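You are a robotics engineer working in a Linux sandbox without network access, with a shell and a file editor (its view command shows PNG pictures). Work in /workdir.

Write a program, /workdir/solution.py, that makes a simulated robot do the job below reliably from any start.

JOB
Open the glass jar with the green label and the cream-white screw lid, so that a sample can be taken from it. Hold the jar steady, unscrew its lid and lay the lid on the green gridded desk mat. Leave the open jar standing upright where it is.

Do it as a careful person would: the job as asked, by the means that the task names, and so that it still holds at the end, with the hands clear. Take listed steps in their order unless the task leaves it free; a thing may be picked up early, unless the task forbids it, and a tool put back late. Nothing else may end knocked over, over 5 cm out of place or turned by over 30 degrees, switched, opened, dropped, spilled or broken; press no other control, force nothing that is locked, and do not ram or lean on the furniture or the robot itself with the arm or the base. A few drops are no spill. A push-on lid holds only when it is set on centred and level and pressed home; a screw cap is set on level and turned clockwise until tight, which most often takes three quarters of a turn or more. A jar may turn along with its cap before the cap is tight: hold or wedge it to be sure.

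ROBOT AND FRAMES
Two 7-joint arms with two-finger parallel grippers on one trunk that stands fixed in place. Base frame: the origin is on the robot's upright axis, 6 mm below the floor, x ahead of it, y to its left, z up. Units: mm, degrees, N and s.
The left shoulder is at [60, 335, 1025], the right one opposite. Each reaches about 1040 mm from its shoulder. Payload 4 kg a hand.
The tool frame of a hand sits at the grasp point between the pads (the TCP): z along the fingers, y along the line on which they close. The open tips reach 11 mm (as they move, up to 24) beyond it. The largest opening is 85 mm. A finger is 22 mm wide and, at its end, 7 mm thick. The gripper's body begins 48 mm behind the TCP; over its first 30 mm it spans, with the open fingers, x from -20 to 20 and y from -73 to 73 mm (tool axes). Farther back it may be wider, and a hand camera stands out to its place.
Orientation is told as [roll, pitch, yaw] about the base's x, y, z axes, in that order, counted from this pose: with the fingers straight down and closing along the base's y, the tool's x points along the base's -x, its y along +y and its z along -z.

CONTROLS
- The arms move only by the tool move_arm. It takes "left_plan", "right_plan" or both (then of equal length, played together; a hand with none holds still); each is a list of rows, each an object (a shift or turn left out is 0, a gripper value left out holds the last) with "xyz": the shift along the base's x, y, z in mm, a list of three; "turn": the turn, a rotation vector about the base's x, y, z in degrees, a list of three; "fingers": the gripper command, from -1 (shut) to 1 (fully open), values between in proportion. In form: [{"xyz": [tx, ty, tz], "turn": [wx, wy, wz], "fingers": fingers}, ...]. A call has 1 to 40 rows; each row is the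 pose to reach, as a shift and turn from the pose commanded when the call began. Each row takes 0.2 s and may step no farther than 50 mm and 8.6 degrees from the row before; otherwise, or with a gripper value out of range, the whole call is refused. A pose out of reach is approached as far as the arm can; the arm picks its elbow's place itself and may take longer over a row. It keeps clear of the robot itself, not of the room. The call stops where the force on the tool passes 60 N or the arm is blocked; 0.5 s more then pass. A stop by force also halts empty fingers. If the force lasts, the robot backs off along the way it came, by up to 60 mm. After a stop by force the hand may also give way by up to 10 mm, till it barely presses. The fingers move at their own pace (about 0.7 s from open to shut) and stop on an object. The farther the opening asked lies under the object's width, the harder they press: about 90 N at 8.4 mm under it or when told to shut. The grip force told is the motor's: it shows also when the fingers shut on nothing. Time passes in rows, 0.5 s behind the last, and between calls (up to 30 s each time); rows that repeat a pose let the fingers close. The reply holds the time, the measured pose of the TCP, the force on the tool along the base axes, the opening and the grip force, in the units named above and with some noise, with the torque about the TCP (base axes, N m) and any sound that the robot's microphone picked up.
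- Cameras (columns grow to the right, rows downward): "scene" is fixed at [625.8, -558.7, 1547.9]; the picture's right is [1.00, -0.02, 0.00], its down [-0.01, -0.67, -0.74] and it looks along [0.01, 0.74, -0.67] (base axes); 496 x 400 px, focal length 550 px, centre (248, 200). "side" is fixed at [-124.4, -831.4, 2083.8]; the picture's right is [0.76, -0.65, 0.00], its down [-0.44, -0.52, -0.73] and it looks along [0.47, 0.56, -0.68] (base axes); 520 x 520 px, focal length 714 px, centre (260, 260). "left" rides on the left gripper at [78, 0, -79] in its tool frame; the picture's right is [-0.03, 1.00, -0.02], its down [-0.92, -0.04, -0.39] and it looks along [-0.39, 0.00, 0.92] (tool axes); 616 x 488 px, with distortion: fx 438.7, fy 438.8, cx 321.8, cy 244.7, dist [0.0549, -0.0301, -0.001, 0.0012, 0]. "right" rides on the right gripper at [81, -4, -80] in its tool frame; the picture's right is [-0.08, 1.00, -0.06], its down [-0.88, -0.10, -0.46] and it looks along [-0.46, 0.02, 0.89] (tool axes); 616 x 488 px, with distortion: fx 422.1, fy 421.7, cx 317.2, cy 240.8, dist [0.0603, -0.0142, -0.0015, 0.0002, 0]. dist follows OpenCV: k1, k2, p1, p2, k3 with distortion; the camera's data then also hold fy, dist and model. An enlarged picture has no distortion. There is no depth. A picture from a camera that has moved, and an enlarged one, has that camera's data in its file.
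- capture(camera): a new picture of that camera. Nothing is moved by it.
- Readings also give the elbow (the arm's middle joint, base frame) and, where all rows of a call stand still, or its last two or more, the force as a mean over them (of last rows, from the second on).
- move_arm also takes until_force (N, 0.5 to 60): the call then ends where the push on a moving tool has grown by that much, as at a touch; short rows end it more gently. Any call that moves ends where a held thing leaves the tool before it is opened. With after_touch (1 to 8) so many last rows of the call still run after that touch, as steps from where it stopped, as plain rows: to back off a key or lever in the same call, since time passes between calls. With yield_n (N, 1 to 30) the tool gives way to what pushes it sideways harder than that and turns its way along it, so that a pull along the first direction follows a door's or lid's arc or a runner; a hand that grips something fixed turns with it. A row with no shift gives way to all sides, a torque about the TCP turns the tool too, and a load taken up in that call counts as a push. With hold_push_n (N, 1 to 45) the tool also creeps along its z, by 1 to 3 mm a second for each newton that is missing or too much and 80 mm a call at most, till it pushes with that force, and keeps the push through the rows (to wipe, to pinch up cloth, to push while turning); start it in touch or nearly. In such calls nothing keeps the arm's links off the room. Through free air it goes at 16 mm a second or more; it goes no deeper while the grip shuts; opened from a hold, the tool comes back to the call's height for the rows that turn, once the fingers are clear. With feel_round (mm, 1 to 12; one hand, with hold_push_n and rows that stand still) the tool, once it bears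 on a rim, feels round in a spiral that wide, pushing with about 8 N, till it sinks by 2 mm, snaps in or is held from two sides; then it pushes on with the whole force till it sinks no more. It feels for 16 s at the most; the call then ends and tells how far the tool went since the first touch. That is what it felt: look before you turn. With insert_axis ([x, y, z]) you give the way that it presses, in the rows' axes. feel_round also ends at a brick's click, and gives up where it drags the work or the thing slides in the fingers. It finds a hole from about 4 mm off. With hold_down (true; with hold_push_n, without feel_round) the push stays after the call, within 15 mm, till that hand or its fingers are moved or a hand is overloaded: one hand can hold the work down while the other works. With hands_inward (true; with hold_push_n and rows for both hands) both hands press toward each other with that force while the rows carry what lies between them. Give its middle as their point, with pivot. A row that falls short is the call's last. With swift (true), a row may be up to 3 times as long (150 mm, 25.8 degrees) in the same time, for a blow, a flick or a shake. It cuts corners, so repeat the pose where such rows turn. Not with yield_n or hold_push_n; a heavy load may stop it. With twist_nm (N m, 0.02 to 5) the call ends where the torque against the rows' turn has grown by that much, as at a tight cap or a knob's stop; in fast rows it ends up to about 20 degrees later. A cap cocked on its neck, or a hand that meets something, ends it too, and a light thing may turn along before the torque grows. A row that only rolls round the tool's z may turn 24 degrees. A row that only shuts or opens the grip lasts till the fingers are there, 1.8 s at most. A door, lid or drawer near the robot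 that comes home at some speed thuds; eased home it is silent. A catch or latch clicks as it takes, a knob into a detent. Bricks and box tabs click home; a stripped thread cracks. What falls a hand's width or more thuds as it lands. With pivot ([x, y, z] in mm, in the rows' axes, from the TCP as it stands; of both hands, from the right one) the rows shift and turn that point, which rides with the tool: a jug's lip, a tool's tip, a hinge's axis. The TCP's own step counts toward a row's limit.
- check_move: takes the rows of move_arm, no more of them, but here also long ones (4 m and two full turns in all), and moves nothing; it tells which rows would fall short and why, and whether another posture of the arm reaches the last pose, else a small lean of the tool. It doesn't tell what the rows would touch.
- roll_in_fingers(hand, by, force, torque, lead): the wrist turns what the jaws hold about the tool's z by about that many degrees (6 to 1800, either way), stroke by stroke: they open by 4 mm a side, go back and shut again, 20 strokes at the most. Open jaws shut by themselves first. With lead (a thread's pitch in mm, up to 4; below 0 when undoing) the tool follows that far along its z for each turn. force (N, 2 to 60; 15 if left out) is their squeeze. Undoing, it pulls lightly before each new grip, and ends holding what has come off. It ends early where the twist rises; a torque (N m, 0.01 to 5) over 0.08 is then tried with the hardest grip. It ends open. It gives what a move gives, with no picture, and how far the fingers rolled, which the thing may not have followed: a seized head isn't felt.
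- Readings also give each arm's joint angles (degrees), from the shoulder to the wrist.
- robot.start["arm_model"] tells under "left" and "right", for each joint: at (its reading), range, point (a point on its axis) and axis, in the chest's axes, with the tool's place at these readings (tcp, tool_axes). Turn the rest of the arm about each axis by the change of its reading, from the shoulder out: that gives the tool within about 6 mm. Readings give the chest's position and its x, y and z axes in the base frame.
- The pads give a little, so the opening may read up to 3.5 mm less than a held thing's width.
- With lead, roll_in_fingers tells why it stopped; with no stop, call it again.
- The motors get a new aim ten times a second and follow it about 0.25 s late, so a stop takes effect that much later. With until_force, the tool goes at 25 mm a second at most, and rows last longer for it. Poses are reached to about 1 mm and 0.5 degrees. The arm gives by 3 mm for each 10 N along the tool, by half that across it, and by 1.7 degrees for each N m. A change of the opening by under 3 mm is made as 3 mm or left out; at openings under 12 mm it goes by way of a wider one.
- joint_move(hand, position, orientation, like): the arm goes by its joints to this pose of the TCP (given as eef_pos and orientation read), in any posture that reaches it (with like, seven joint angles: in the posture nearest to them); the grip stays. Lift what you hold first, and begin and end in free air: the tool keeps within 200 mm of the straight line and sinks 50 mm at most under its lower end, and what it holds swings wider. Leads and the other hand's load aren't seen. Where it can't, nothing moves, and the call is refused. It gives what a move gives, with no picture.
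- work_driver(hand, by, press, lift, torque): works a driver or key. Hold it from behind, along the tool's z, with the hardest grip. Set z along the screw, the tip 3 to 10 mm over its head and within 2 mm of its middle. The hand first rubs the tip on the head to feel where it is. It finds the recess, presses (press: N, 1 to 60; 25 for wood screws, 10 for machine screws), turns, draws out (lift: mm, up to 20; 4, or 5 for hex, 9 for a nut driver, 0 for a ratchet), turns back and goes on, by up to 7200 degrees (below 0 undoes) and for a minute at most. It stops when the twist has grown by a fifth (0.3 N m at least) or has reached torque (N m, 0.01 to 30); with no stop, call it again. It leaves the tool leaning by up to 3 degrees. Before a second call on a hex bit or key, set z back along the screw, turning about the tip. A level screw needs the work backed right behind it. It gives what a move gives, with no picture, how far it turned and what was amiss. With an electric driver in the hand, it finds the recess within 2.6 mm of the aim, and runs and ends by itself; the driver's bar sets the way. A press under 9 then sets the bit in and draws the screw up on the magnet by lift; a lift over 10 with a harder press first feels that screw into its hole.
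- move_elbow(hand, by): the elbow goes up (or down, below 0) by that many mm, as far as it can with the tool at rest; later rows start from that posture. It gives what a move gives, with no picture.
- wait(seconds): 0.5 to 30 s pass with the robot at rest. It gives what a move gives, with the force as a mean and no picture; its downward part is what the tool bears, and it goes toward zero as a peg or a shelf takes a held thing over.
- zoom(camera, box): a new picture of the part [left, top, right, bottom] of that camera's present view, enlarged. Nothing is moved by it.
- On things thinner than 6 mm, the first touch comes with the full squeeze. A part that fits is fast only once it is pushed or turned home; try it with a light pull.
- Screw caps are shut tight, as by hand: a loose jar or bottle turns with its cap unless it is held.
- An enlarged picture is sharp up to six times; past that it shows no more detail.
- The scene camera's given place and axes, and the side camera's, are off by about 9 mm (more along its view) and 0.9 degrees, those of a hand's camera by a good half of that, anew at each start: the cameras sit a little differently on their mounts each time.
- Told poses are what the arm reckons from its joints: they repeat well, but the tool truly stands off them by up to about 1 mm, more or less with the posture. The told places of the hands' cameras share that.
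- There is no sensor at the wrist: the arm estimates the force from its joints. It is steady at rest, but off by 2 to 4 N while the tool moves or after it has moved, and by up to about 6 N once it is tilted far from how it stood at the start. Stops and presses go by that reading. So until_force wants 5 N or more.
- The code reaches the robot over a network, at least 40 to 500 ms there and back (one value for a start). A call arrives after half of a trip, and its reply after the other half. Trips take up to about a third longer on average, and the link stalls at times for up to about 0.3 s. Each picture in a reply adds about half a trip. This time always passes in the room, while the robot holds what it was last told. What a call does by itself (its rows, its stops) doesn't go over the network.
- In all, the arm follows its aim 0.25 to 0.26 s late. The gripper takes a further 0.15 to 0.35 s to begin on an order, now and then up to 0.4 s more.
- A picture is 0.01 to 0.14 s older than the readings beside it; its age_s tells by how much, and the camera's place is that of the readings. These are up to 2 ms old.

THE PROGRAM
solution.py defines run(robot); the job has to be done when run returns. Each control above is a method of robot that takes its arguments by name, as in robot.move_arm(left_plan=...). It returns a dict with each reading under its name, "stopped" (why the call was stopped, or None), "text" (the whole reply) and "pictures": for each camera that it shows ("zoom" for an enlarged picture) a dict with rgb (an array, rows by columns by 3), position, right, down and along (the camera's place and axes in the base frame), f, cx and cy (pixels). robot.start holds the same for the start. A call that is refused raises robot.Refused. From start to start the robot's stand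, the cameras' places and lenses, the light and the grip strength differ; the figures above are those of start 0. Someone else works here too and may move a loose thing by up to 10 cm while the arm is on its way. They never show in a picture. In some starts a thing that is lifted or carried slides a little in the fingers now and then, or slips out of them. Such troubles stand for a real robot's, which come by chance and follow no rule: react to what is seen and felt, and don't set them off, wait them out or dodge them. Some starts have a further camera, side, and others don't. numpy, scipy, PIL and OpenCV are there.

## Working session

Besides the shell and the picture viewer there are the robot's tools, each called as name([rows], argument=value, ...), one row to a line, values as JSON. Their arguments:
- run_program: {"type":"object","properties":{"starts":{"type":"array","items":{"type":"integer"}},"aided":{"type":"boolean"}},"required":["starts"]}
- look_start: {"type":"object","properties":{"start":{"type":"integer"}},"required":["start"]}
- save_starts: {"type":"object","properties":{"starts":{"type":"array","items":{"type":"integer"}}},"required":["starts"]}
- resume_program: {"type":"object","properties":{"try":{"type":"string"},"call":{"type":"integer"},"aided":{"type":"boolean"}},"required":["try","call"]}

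Start 0 reads:
t: 0.0
left_eef_pos: [420.6, 185.5, 1129.6]
left_orientation: [0.0, 0.0, 0.0]
left_ft_force: [0.0, 0.0, 0.0]
left_wrist_torque: [0.0, 0.0, 0.0]
left_width: 85.2
left_grip_force: 0.1
left_joint angles: [-5.1, 12.9, -35.0, 78.9, 7.3, 90.5, 150.9]
left_elbow: [150.2, 345.0, 1436.0]
right_eef_pos: [426.8, -171.9, 1094.0]
right_orientation: [0.0, 0.0, 0.0]
right_ft_force: [0.0, 0.0, 0.0]
right_wrist_torque: [0.0, 0.0, 0.0]
right_width: 85.2
right_grip_force: 0.0
right_joint angles: [-6.9, 15.8, -40.6, 83.1, 10.3, 84.8, 146.4]
right_elbow: [168.9, -350.0, 1431.0]
chest position: [0.0, -0.1, 1024.7]
chest axes: [[1.0, -0.0001, 0.0], [0.0001, 1.0, 0.0], [0.0, 0.0, 1.0]]
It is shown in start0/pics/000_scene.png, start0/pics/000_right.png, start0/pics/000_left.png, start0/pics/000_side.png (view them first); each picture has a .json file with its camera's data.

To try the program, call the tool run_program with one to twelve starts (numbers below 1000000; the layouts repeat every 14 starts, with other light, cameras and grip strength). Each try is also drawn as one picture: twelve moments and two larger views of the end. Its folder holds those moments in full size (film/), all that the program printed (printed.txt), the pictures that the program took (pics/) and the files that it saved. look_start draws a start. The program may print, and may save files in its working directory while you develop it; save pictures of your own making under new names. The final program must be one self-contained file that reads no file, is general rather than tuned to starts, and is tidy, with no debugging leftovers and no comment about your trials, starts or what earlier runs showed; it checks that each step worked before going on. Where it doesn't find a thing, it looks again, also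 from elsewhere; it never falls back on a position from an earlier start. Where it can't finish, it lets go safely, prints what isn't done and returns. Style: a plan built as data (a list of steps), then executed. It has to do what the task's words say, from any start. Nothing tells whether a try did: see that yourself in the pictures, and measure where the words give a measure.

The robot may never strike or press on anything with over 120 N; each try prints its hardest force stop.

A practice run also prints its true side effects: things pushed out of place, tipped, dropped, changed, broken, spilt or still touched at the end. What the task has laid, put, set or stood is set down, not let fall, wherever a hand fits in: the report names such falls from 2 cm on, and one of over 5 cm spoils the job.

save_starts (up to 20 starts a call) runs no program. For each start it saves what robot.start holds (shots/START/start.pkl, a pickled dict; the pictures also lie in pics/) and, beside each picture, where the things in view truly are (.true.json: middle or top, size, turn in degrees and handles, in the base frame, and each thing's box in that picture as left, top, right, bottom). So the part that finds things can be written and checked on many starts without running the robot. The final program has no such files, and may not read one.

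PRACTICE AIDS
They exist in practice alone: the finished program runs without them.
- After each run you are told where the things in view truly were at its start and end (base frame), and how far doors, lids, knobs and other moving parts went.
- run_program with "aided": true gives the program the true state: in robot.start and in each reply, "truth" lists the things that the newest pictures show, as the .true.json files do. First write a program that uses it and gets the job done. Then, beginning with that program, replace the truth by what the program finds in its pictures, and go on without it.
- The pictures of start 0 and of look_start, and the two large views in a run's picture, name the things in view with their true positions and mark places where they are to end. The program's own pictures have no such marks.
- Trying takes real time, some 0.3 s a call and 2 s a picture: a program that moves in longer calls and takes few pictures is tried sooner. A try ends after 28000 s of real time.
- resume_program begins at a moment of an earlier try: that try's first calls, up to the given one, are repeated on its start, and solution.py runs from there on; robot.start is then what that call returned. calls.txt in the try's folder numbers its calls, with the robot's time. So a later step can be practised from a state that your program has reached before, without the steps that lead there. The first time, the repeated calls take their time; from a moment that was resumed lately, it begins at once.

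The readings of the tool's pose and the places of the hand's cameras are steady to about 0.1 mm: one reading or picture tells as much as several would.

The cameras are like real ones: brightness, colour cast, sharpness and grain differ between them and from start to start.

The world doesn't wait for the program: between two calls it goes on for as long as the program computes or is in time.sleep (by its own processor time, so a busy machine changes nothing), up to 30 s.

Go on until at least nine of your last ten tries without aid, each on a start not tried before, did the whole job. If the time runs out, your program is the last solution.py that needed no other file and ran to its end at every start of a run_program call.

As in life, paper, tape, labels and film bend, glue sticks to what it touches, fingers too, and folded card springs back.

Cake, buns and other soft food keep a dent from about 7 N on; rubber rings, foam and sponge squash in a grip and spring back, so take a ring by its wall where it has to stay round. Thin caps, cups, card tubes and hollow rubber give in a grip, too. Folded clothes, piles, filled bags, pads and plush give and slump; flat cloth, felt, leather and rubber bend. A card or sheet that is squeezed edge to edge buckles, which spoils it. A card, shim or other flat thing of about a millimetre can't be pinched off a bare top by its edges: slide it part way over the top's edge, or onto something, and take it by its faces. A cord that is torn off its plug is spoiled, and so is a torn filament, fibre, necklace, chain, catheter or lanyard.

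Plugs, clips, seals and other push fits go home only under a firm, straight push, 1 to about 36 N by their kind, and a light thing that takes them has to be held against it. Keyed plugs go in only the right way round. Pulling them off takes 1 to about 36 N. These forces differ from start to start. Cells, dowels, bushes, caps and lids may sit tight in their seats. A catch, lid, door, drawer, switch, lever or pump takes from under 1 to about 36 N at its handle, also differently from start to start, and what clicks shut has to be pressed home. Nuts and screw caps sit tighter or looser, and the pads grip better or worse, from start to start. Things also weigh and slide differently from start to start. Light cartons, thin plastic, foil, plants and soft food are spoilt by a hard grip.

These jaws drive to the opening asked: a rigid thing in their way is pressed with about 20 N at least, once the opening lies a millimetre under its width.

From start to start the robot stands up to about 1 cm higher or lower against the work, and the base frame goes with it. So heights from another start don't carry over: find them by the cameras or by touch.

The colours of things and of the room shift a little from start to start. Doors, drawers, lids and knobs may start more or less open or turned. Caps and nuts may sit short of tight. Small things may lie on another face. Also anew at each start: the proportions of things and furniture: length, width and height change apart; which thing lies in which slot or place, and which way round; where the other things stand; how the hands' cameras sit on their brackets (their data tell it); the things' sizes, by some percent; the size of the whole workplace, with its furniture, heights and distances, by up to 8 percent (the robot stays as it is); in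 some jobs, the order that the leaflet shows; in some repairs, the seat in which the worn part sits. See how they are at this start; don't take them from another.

```bash
cd /workdir; ls -laR . | head -50; for f in start0/pics/*.json; do echo $f; cat $f; echo; done
```

```text
.:
total 16
drwxr-xr-x  4 agent agent 4096 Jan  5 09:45 .
drwxr-xr-x 22 root  root  4096 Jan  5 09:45 ..
drwxr-xr-x  2 agent agent 4096 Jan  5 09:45 pics
drwxr-xr-x  3 agent agent 4096 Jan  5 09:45 start0

./pics:
total 8
drwxr-xr-x 2 agent agent 4096 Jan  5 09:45 .
drwxr-xr-x 4 agent agent 4096 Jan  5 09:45 ..

./start0:
total 12
drwxr-xr-x 3 agent agent 4096 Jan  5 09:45 .
drwxr-xr-x 4 agent agent 4096 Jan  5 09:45 ..
drwxr-xr-x 2 agent agent 4096 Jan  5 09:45 pics

./start0/pics:
total 1740
drwxr-xr-x 2 agent agent   4096 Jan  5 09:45 .
drwxr-xr-x 3 agent agent   4096 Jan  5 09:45 ..
-rw-r--r-- 1 agent agent    274 Jan  1  1970 000_left.json
-rw-r--r-- 1 agent agent 456220 Jan  1  1970 000_left.png
-rw-r--r-- 1 agent agent    276 Jan  1  1970 000_right.json
-rw-r--r-- 1 agent agent 479852 Jan  1  1970 000_right.png
-rw-r--r-- 1 agent agent    196 Jan  1  1970 000_scene.json
-rw-r--r-- 1 agent agent 357242 Jan  1  1970 000_scene.png
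-rw-r--r-- 1 agent agent    195 Jan  1  1970 000_side.json
-rw-r--r-- 1 agent agent 452483 Jan  1  1970 000_side.png
start0/pics/000_left.json
{"position": [341.8, 185.1, 1208.4], "right": [0.0339, 0.9993, 0.0165], "down": [0.9189, -0.0376, 0.3928], "along": [0.3931, 0.0018, -0.9195], "f": 438.7, "cx": 321.8, "cy": 244.7, "fy": 438.8, "dist": [0.0549, -0.0301, -0.001, 0.0012, 0], "model": "radial", "age_s": 0.114}
start0/pics/000_right.json
{"position": [345.9, -175.9, 1173.8], "right": [0.0787, 0.9953, 0.0564], "down": [0.8838, -0.0959, 0.4579], "along": [0.4612, 0.0137, -0.8872], "f": 422.1, "cx": 317.2, "cy": 240.8, "fy": 421.7, "dist": [0.0603, -0.0142, -0.0015, 0.0002, 0], "model": "radial", "age_s": 0.122}
start0/pics/000_scene.json
{"position": [625.8, -558.7, 1547.9], "right": [0.9998, -0.0182, 0.0], "down": [-0.0123, -0.6745, -0.7381], "along": [0.0135, 0.738, -0.6746], "f": 549.5, "cx": 248.0, "cy": 200.0, "age_s": 0.101}
start0/pics/000_side.json
{"position": [-124.4, -831.4, 2083.8], "right": [0.7614, -0.6483, 0.0], "down": [-0.4428, -0.52, -0.7304], "along": [0.4736, 0.5562, -0.683], "f": 714.3, "cx": 260.0, "cy": 260.0, "age_s": 0.127}
```

View /workdir/start0/pics/000_scene.png

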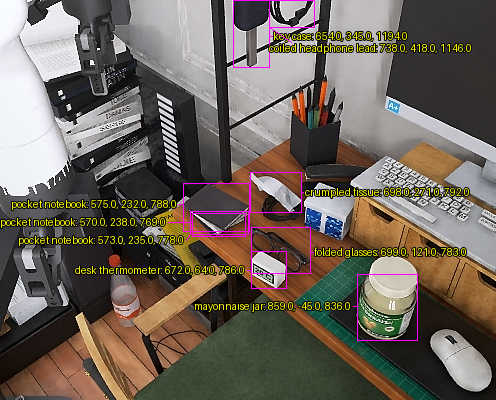

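View /workdir/start0/pics/000_right.png

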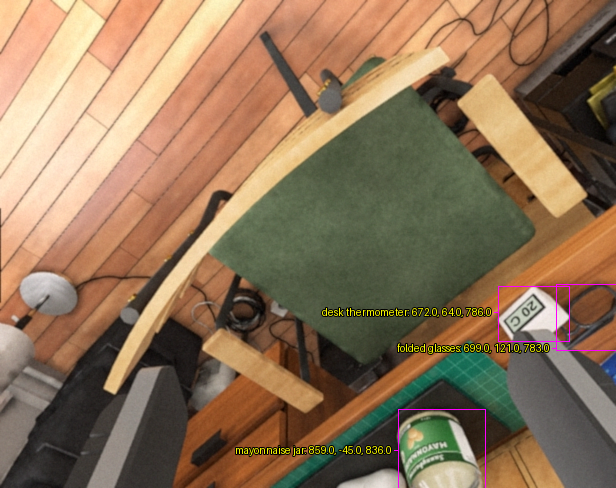

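View /workdir/start0/pics/000_left.png

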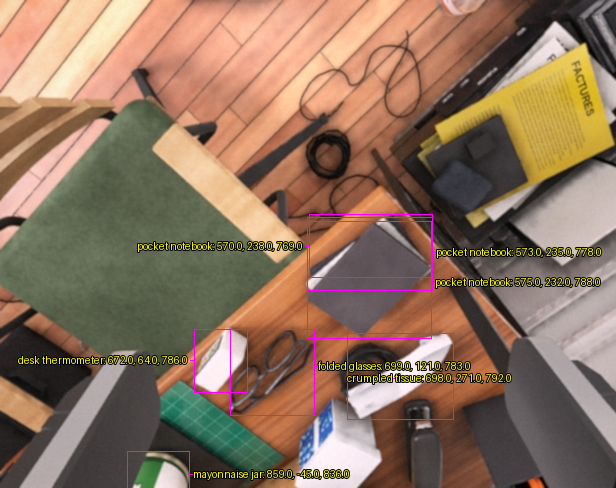

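View /workdir/start0/pics/000_side.png

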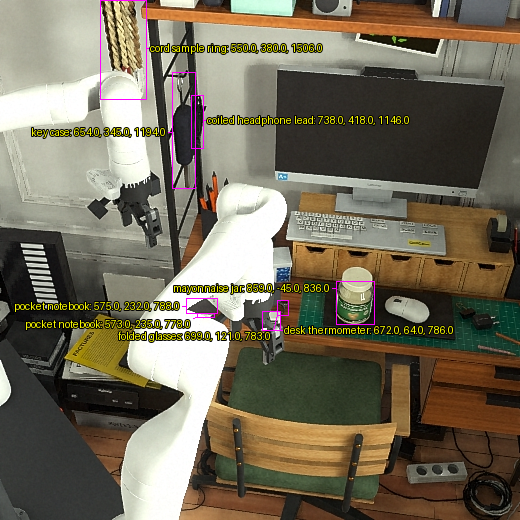

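save_starts(starts=[0,1,2,3,4,5,6,7,8,9,10,11,12,13,14,15,16,17,18,19])

```text
shots/0: start.pkl, pics/000_scene.true.json, pics/000_right.true.json, pics/000_left.true.json, pics/000_side.true.json
shots/1: start.pkl, pics/000_scene.true.json, pics/000_right.true.json, pics/000_left.true.json, pics/000_side.true.json
shots/2: start.pkl, pics/000_scene.true.json, pics/000_right.true.json, pics/000_left.true.json, pics/000_side.true.json
shots/3: start.pkl, pics/000_scene.true.json, pics/000_right.true.json, pics/000_left.true.json, pics/000_side.true.json
shots/4: start.pkl, pics/000_scene.true.json, pics/000_right.true.json, pics/000_left.true.json, pics/000_side.true.json
shots/5: start.pkl, pics/000_scene.true.json, pics/000_right.true.json, pics/000_left.true.json, pics/000_side.true.json
shots/6: start.pkl, pics/000_scene.true.json, pics/000_right.true.json, pics/000_left.true.json, pics/000_side.true.json
shots/7: start.pkl, pics/000_scene.true.json, pics/000_right.true.json, pics/000_left.true.json, pics/000_side.true.json
shots/8: start.pkl, pics/000_scene.true.json, pics/000_right.true.json, pics/000_left.true.json, pics/000_side.true.json
shots/9: start.pkl, pics/000_scene.true.json, pics/000_right.true.json, pics/000_left.true.json, pics/000_side.true.json
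shots/10: start.pkl, pics/000_scene.true.json, pics/000_right.true.json, pics/000_left.true.json, pics/000_side.true.json
shots/11: start.pkl, pics/000_scene.true.json, pics/000_right.true.json, pics/000_left.true.json, pics/000_side.true.json
shots/12: start.pkl, pics/000_scene.true.json, pics/000_right.true.json, pics/000_left.true.json, pics/000_side.true.json
shots/13: start.pkl, pics/000_scene.true.json, pics/000_right.true.json, pics/000_left.true.json, pics/000_side.true.json
shots/14: start.pkl, pics/000_scene.true.json, pics/000_right.true.json, pics/000_left.true.json, pics/000_side.true.json
shots/15: start.pkl, pics/000_scene.true.json, pics/000_right.true.json, pics/000_left.true.json, pics/000_side.true.json
shots/16: start.pkl, pics/000_scene.true.json, pics/000_right.true.json, pics/000_left.true.json, pics/000_side.true.json
shots/17: start.pkl, pics/000_scene.true.json, pics/000_right.true.json, pics/000_left.true.json, pics/000_side.true.json
shots/18: start.pkl, pics/000_scene.true.json, pics/000_right.true.json, pics/000_left.true.json, pics/000_side.true.json
shots/19: start.pkl, pics/000_scene.true.json, pics/000_right.true.json, pics/000_left.true.json, pics/000_side.true.json
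```

```bash
cd /workdir; ls -R shots | head -40; cat shots/0/pics/*scene.true.json; nproc; free -g; python3 -c "import cv2,scipy,numpy,sys;print(cv2.__version__,scipy.__version__,numpy.__version__,sys.version)"; pip list 2>/dev/null
```

```text
shots:
0
1
10
11
12
13
14
15
16
17
18
19
2
3
4
5
6
7
8
9

shots/0:
pics
start.pkl

shots/0/pics:
000_left.json
000_left.png
000_left.true.json
000_right.json
000_right.png
000_right.true.json
000_scene.json
000_scene.png
000_scene.true.json
000_side.json
000_side.png
000_side.true.json

{"time_s": 0.0, "things": [{"name": "mayonnaise jar", "centre": [859.0, -45.0, 836.0], "size": [86.0, 86.0, 122.0], "yaw": -49.0, "tilt": 0, "foot_top_z": [775.0, 897.0], "box": [357, 274, 417, 340]}, {"name": "key case", "centre": [654.0, 345.0, 1194.0], "size": [38.0, 67.0, 300.0], "yaw": -49.0, "tilt": 0, "foot_top_z": [1044.0, 1344.0], "box": [233, 0, 269, 67]}, {"name": "pocket notebook", "centre": [575.0, 232.0, 788.0], "size": [111.0, 79.0, 9.0], "yaw": -41.0, "tilt": 0, "foot_top_z": [783.0, 792.0], "box": [183, 183, 249, 231]}, {"name": "pocket notebook", "centre": [573.0, 235.0, 778.0], "size": [111.0, 79.0, 9.0], "yaw": -49.0, "tilt": 0, "foot_top_z": [774.0, 783.0], "box": [190, 211, 248, 234]}, {"name": "coiled headphone lead", "centre": [738.0, 418.0, 1146.0], "size": [126.0, 126.0, 21.0], "yaw": -49.0, "tilt": 89, "foot_top_z": [1083.0, 1210.0], "box": [269, 0, 314, 27]}, {"name": "pocket notebook", "centre": [570.0, 238.0, 769.0], "size": [111.0, 79.0, 9.0], "yaw": -57.0, "tilt": 0, "foot_top_z": [764.0, 774.0], "box": [192, 213, 245, 236]}, {"name": "cord sample ring", "centre": [550.0, 380.0, 1506.0], "size": [59.0, 82.0, 405.0], "yaw": -48.0, "tilt": 1, "foot_top_z": [1303.0, 1709.0]}, {"name": "desk thermometer", "centre": [672.0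, 64.0, 786.0], "size": [59.0, 30.0, 43.0], "yaw": -39.0, "tilt": 0, "foot_top_z": [764.0, 807.0], "box": [251, 251, 286, 288]}, {"name": "crumpled tissue", "centre": [698.0, 271.0, 792.0], "corners": [[673.0, 333.0, 773.0], [647.0, 323.0, 786.0], [714.0, 208.0, 806.0], [748.0, 224.0, 806.0]], "top_z": 827.0, "own_corners": [[651.0, 327.0, 797.0], [671.0, 303.0, 772.0], [735.0, 216.0, 785.0], [708.0, 210.0, 816.0]], "lies_open": 0.27, "box": [250, 172, 301, 212]}, {"name": "folded glasses", "centre": [699.0, 121.0, 783.0], "size": [138.0, 49.0, 37.0], "yaw": -44.0, "tilt": 0, "foot_top_z": [764.0, 801.0], "box": [251, 227, 310, 273]}]}2
               total        used        free      shared  buff/cache   available
Mem:               3           0           3           0           0           3
Swap:              0           0           0
4.12.0 1.16.1 2.3.5 3.13.15 (main, Aug  5 2026, 12:25:43) [GCC 15.3.0]
```

```bash
cd /workdir; cat > ov.py <<'E'
import pickle,json,glob,numpy as np,cv2
for s in range(20):
    d=pickle.load(open(f'shots/{s}/start.pkl','rb'))
    th={}
    for f in glob.glob(f'shots/{s}/pics/*.true.json'):
        for t in json.load(open(f))['things']: th[t['name']]=t
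    j=th.get('mayonnaise jar')
    print(s,list(d['pictures']),d['left_eef_pos'],d['right_eef_pos'],d['pictures']['scene']['position'],{k:v for k,v in j.items() if k not in('name','box')} if j else None)
    print('    ',[k for k in th])
d=pickle.load(open(f'shots/0/start.pkl','rb'))
for k,v in d.items():
    if k!='pictures': print(k,':',v)
print({k:v for k,v in d['pictures']['left'].items() if k!='rgb'})
for cam in ['scene','side']:
  ims=[]
  for s in range(16):
    d=pickle.load(open(f'shots/{s}/start.pkl','rb'))
    im=d['pictures'][cam]['rgb'][...,::-1].copy()
    cv2.putText(im,str(s),(5,25),0,1,(0,255,255),2)
    ims.append(im)
  cv2.imwrite(f'pics/ov_{cam}.png',np.vstack([np.hstack(ims[i*4:i*4+4]) for i in range(4)]))
E
python3 ov.py
```

```text
0 ['scene', 'right', 'left', 'side'] [420.6, 185.5, 1129.6] [426.8, -171.9, 1094.0] [ 625.8 -558.7 1547.9] {'centre': [859.0, -45.0, 836.0], 'size': [86.0, 86.0, 122.0], 'yaw': -49.0, 'tilt': 0, 'foot_top_z': [775.0, 897.0]}
     ['mayonnaise jar', 'key case', 'pocket notebook', 'coiled headphone lead', 'cord sample ring', 'desk thermometer', 'crumpled tissue', 'folded glasses']
1 ['scene', 'right', 'left', 'side'] [410.6, 207.5, 1086.1] [478.0, -259.5, 1055.8] [ 343.1 -605.5 1314.4] {'centre': [767.0, -4.0, 792.0], 'size': [74.0, 74.0, 111.0], 'yaw': -52.0, 'tilt': 0, 'foot_top_z': [736.0, 847.0]}
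     ['mayonnaise jar', 'key case', 'coiled headphone lead', 'pocket notebook', 'desk thermometer', 'crumpled tissue', 'folded glasses', 'cord sample ring', 'felt pen', 'coiled phone lead', 'pin box lid']
2 ['scene', 'right', 'left', 'side'] [510.3, 186.9, 1045.5] [425.8, -173.9, 1086.9] [ 290.8 -451.7 1415.7] {'centre': [700.0, -15.0, 804.0], 'size': [82.0, 82.0, 127.0], 'yaw': -93.0, 'tilt': 0, 'foot_top_z': [740.0, 867.0]}
     ['mayonnaise jar', 'desk thermometer', 'lid', 'folded glasses', 'desk lamp head', 'key case', 'pocket notebook', 'pin box lid', 'keyboard space key', 'keyboard w key', 'keyboard x key', 'keyboard c key', 'keyboard v key', 'desk lamp upper arm']
3 ['scene', 'right', 'left', 'side'] [416.4, 196.2, 1097.4] [424.3, -177.5, 1116.6] [ 698.3 -598.7 1506.7] {'centre': [903.0, -14.0, 819.0], 'size': [85.0, 85.0, 118.0], 'yaw': -49.0, 'tilt': 0, 'foot_top_z': [760.0, 878.0]}
     ['mayonnaise jar', 'key case', 'pocket notebook', 'desk thermometer', 'coiled headphone lead']
4 ['scene', 'right', 'left', 'side'] [448.0, 101.5, 1045.5] [469.7, -273.2, 1079.6] [ 687.6 -515.2 1609. ] {'centre': [859.0, -83.0, 836.0], 'size': [86.0, 86.0, 124.0], 'yaw': -49.0, 'tilt': 0, 'foot_top_z': [774.0, 898.0]}
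     ['mayonnaise jar', 'pocket notebook', 'key case', 'desk thermometer', 'folded glasses', 'coiled phone lead', 'pin box lid', 'crumpled tissue', 'coiled headphone lead', 'pin box', 'felt pen']
5 ['scene', 'right', 'left', 'side'] [425.9, 173.1, 1112.6] [516.7, -168.5, 1032.0] [ 383.1  426.2 1535.6] {'centre': [841.0, 0.0, 820.0], 'size': [75.0, 75.0, 112.0], 'yaw': -89.0, 'tilt': 0, 'foot_top_z': [764.0, 876.0]}
     ['mayonnaise jar', 'lid', 'colour pencil', 'computer mouse', 'gridded desk mat']
6 ['scene', 'right', 'left', 'side'] [487.9, 239.2, 1001.6] [413.8, -200.8, 1082.9] [ 666.5 -612.7 1467.8] {'centre': [896.0, 12.0, 799.0], 'size': [74.0, 74.0, 118.0], 'yaw': -48.0, 'tilt': 0, 'foot_top_z': [740.0, 857.0]}
     ['mayonnaise jar', 'pocket notebook', 'key case', 'desk thermometer', 'folded glasses', 'crumpled tissue', 'coiled headphone lead', 'coiled phone lead', 'pin box lid', 'felt pen', 'pin box']
7 ['scene', 'right', 'left', 'side'] [412.8, 202.7, 1142.9] [357.2, -118.9, 1145.6] [ 665.8 -544.4 1604. ] {'centre': [881.0, 109.0, 904.0], 'size': [84.0, 84.0, 143.0], 'yaw': -41.0, 'tilt': 0, 'foot_top_z': [832.0, 975.0]}
     ['mayonnaise jar', 'pocket notebook', 'key case', 'desk thermometer', 'folded glasses', 'crumpled tissue']
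8 ['scene', 'right', 'left', 'side'] [491.7, 231.8, 1018.4] [432.8, -155.2, 1104.7] [ 876.8 -578.9 1405.4] {'centre': [881.0, 26.0, 822.0], 'size': [80.0, 80.0, 116.0], 'yaw': -45.0, 'tilt': 0, 'foot_top_z': [764.0, 880.0]}
     ['mayonnaise jar', 'pocket notebook', 'key case', 'desk thermometer', 'folded glasses', 'crumpled tissue', 'coiled phone lead', 'felt pen', 'coiled headphone lead', 'pin box lid']
9 ['scene', 'right', 'left', 'side'] [504.2, 202.1, 1041.1] [485.4, -244.5, 1059.3] [ 449.  -468.8 1528. ] {'centre': [808.0, 19.0, 836.0], 'size': [79.0, 79.0, 119.0], 'yaw': -84.0, 'tilt': 0, 'foot_top_z': [776.0, 896.0]}
     ['mayonnaise jar', 'desk thermometer', 'folded glasses', 'lid', 'pocket notebook', 'colour pencil', 'pin box lid', 'desk lamp head']
10 ['scene', 'right', 'left', 'side'] [418.2, 191.1, 1111.4] [421.2, -184.6, 1130.2] [ 621.1 -545.1 1573.3] {'centre': [894.0, 46.0, 839.0], 'size': [80.0, 80.0, 118.0], 'yaw': -41.0, 'tilt': 0, 'foot_top_z': [780.0, 898.0]}
     ['mayonnaise jar', 'key case', 'pocket notebook', 'coiled headphone lead', 'desk thermometer', 'folded glasses', 'crumpled tissue']
11 ['scene', 'right', 'left', 'side'] [510.2, 188.0, 1040.4] [436.7, -143.9, 1073.6] [ 744.2 -590.7 1430.7] {'centre': [874.0, 38.0, 816.0], 'size': [83.0, 83.0, 120.0], 'yaw': -44.0, 'tilt': 0, 'foot_top_z': [756.0, 876.0]}
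     ['mayonnaise jar', 'key case', 'pocket notebook', 'desk thermometer', 'folded glasses', 'crumpled tissue', 'coiled phone lead', 'coiled headphone lead', 'pin box lid', 'pin box', 'keyboard w key', 'felt pen', 'keyboard x key', 'keyboard q key']
12 ['scene', 'right', 'left', 'side'] [344.0, 152.2, 1200.0] [334.9, -170.9, 1188.5] [ 261.8  449.5 1606.5] {'centre': [794.0, 10.0, 905.0], 'size': [82.0, 82.0, 136.0], 'yaw': -85.0, 'tilt': 0, 'foot_top_z': [837.0, 973.0]}
     ['mayonnaise jar']
13 ['scene', 'right', 'left', 'side'] [430.4, 163.3, 1054.3] [507.3, -193.9, 1038.0] [ 664.7 -427.6 1621.7] {'centre': [871.0, 43.0, 843.0], 'size': [88.0, 88.0, 123.0], 'yaw': -42.0, 'tilt': 0, 'foot_top_z': [781.0, 904.0]}
     ['mayonnaise jar', 'pocket notebook', 'key case', 'desk thermometer', 'folded glasses', 'crumpled tissue', 'coiled phone lead', 'pin box lid', 'coiled headphone lead', 'pin box']
14 ['scene', 'right', 'left', 'side'] [432.5, 156.7, 1117.0] [413.6, -201.5, 1114.5] [ 565.3 -617.1 1518.3] {'centre': [859.0, -45.0, 836.0], 'size': [86.0, 86.0, 122.0], 'yaw': -49.0, 'tilt': 0, 'foot_top_z': [775.0, 897.0]}
     ['mayonnaise jar', 'key case', 'pocket notebook', 'coiled headphone lead', 'desk thermometer', 'folded glasses', 'crumpled tissue', 'coiled phone lead', 'cord sample ring']
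15 ['scene', 'right', 'left', 'side'] [490.9, 234.1, 1045.0] [485.3, -245.5, 991.0] [ 682.9 -601.  1318.1] {'centre': [767.0, -4.0, 792.0], 'size': [74.0, 74.0, 111.0], 'yaw': -52.0, 'tilt': 0, 'foot_top_z': [736.0, 847.0]}
     ['mayonnaise jar', 'key case', 'coiled headphone lead', 'pocket notebook', 'crumpled tissue', 'felt pen', 'folded glasses', 'desk thermometer', 'pin box lid', 'coiled phone lead']
16 ['scene', 'right', 'left', 'side'] [488.3, 238.5, 1056.6] [432.8, -155.8, 1081.2] [ 223.7 -453.5 1327.7] {'centre': [700.0, -15.0, 804.0], 'size': [82.0, 82.0, 127.0], 'yaw': -93.0, 'tilt': 0, 'foot_top_z': [740.0, 867.0]}
     ['mayonnaise jar', 'desk thermometer', 'desk lamp head', 'lid', 'folded glasses', 'key case', 'pocket notebook', 'pin box lid', 'computer mouse', 'desk lamp upper arm', 'colour pencil', 'coiled phone lead', 'gridded desk mat', 'keyboard w key']
17 ['scene', 'right', 'left', 'side'] [421.6, 183.5, 1073.2] [414.2, -199.1, 1114.9] [ 642.8 -659.3 1458.6] {'centre': [903.0, -14.0, 819.0], 'size': [85.0, 85.0, 118.0], 'yaw': -49.0, 'tilt': 0, 'foot_top_z': [760.0, 878.0]}
     ['mayonnaise jar', 'key case', 'pocket notebook', 'desk thermometer', 'folded glasses']
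18 ['scene', 'right', 'left', 'side'] [431.6, 158.8, 1109.2] [423.8, -178.4, 1091.5] [ 911.1 -966.  1560.8] {'centre': [859.0, -83.0, 836.0], 'size': [86.0, 86.0, 124.0], 'yaw': -49.0, 'tilt': 0, 'foot_top_z': [774.0, 898.0]}
     ['mayonnaise jar', 'key case', 'pocket notebook', 'coiled headphone lead', 'desk thermometer', 'folded glasses', 'cord sample ring', 'coiled phone lead']
19 ['scene', 'right', 'left', 'side'] [424.7, 175.7, 1079.0] [502.9, -206.9, 1022.7] [ 226.   423.2 1412.1] {'centre': [841.0, 0.0, 820.0], 'size': [75.0, 75.0, 112.0], 'yaw': -89.0, 'tilt': 0, 'foot_top_z': [764.0, 876.0]}
     ['mayonnaise jar', 'colour pencil', 'lid', 'computer mouse']
stopped : None
text : t: 0.0
left_eef_pos: [420.6, 185.5, 1129.6]
left_orientation: [0.0, 0.0, 0.0]
left_ft_force: [0.0, 0.0, 0.0]
left_wrist_torque: [0.0, 0.0, 0.0]
left_width: 85.2
left_grip_force: 0.1
left_joint angles: [-5.1, 12.9, -35.0, 78.9, 7.3, 90.5, 150.9]
left_elbow: [150.2, 345.0, 1436.0]
right_eef_pos: [426.8, -171.9, 1094.0]
right_orientation: [0.0, 0.0, 0.0]
right_ft_force: [0.0, 0.0, 0.0]
right_wrist_torque: [0.0, 0.0, 0.0]
right_width: 85.2
right_grip_force: 0.0
right_joint angles: [-6.9, 15.8, -40.6, 83.1, 10.3, 84.8, 146.4]
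right_elbow: [168.9, -350.0, 1431.0]
chest position: [0.0, -0.1, 1024.7]
chest axes: [[1.0, -0.0001, 0.0], [0.0001, 1.0, 0.0], [0.0, 0.0, 1.0]]
t : 0.0
left_eef_pos : [420.6, 185.5, 1129.6]
left_orientation : [0.0, 0.0, 0.0]
left_ft_force : [0.0, 0.0, 0.0]
left_wrist_torque : [0.0, 0.0, 0.0]
left_width : 85.2
left_grip_force : 0.1
left_joint angles : [-5.1, 12.9, -35.0, 78.9, 7.3, 90.5, 150.9]
left_elbow : [150.2, 345.0, 1436.0]
right_eef_pos : [426.8, -171.9, 1094.0]
right_orientation : [0.0, 0.0, 0.0]
right_ft_force : [0.0, 0.0, 0.0]
right_wrist_torque : [0.0, 0.0, 0.0]
right_width : 85.2
right_grip_force : 0.0
right_joint angles : [-6.9, 15.8, -40.6, 83.1, 10.3, 84.8, 146.4]
right_elbow : [168.9, -350.0, 1431.0]
chest position : [0.0, -0.1, 1024.7]
chest axes : [[1.0, -0.0001, 0.0], [0.0001, 1.0, 0.0], [0.0, 0.0, 1.0]]
arm_model : {'left': {'at': [-5.12, 12.9, -35.02, 78.91, 7.34, 90.47, 150.85], 'range': [[-175.0, 175.0], [-126.0, 126.0], [-175.0, 175.0], [2.0, 145.0], [-175.0, 175.0], [-117.0, 117.0], [-175.0, 175.0]], 'point': [[60.0, 330.0, -128.4], [59.5, 335.4, 0.0], [105.8, 345.9, 205.1], [149.5, 344.6, 411.0], [328.4, 237.5, 413.4], [420.8, 185.7, 414.3], [420.6, 185.5, 246.8]], 'axis': [[0.0, 0.0, -1.0], [-0.0892, 0.996, 0.0], [0.2224, 0.0199, 0.9747], [0.4842, 0.8655, -0.1282], [0.8732, -0.4873, 0.008], [0.4873, 0.8732, -0.0004], [-0.0003, -0.0003, -1.0]], 'slides': [False, False, False, False, False, False, False], 'tcp': [420.6, 185.5, 104.8], 'tool_axes': [[-1.0, 0.0003, 0.0003], [0.0003, 1.0, -0.0003], [-0.0003, -0.0003, -1.0]]}, 'right': {'at': [-6.94, 15.82, -40.61, 83.13, 10.29, 84.79, 146.45], 'range': [[-175.0, 175.0], [-126.0, 126.0], [-175.0, 175.0], [2.0, 145.0], [-175.0, 175.0], [-117.0, 117.0], [-175.0, 175.0]], 'point': [[60.0, -330.0, -128.4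], [59.4, -335.3, 0.0], [115.5, -348.6, 202.4], [169.1, -350.2, 406.0], [338.7, -230.3, 388.3], [426.6, -171.9, 378.7], [426.6, -171.8, 211.2]], 'axis': [[0.0, 0.0, 1.0], [0.1208, 0.9927, 0.0], [-0.2706, 0.0329, -0.9621], [-0.53, 0.8292, 0.1774], [-0.8303, -0.55, 0.0903], [-0.5523, 0.8337, -0.0006], [-0.0007, 0.0002, 1.0]], 'slides': [False, False, False, False, False, False, False], 'tcp': [426.7, -171.8, 69.2], 'tool_axes': [[-1.0, 0.0005, -0.0007], [0.0005, 1.0, -0.0002], [0.0007, -0.0002, -1.0]]}}
{'position': array([ 341.8,  185.1, 1208.4]), 'right': array([0.0339, 0.9993, 0.0165]), 'down': array([ 0.9189, -0.0376,  0.3928]), 'along': array([ 0.3931,  0.0018, -0.9195]), 'f': 438.7, 'cx': 321.8, 'cy': 244.7, 'fy': 438.8, 'dist': array([ 0.0549, -0.0301, -0.001 ,  0.0012,  0.    ]), 'model': 'radial', 'age_s': 0.114}
```

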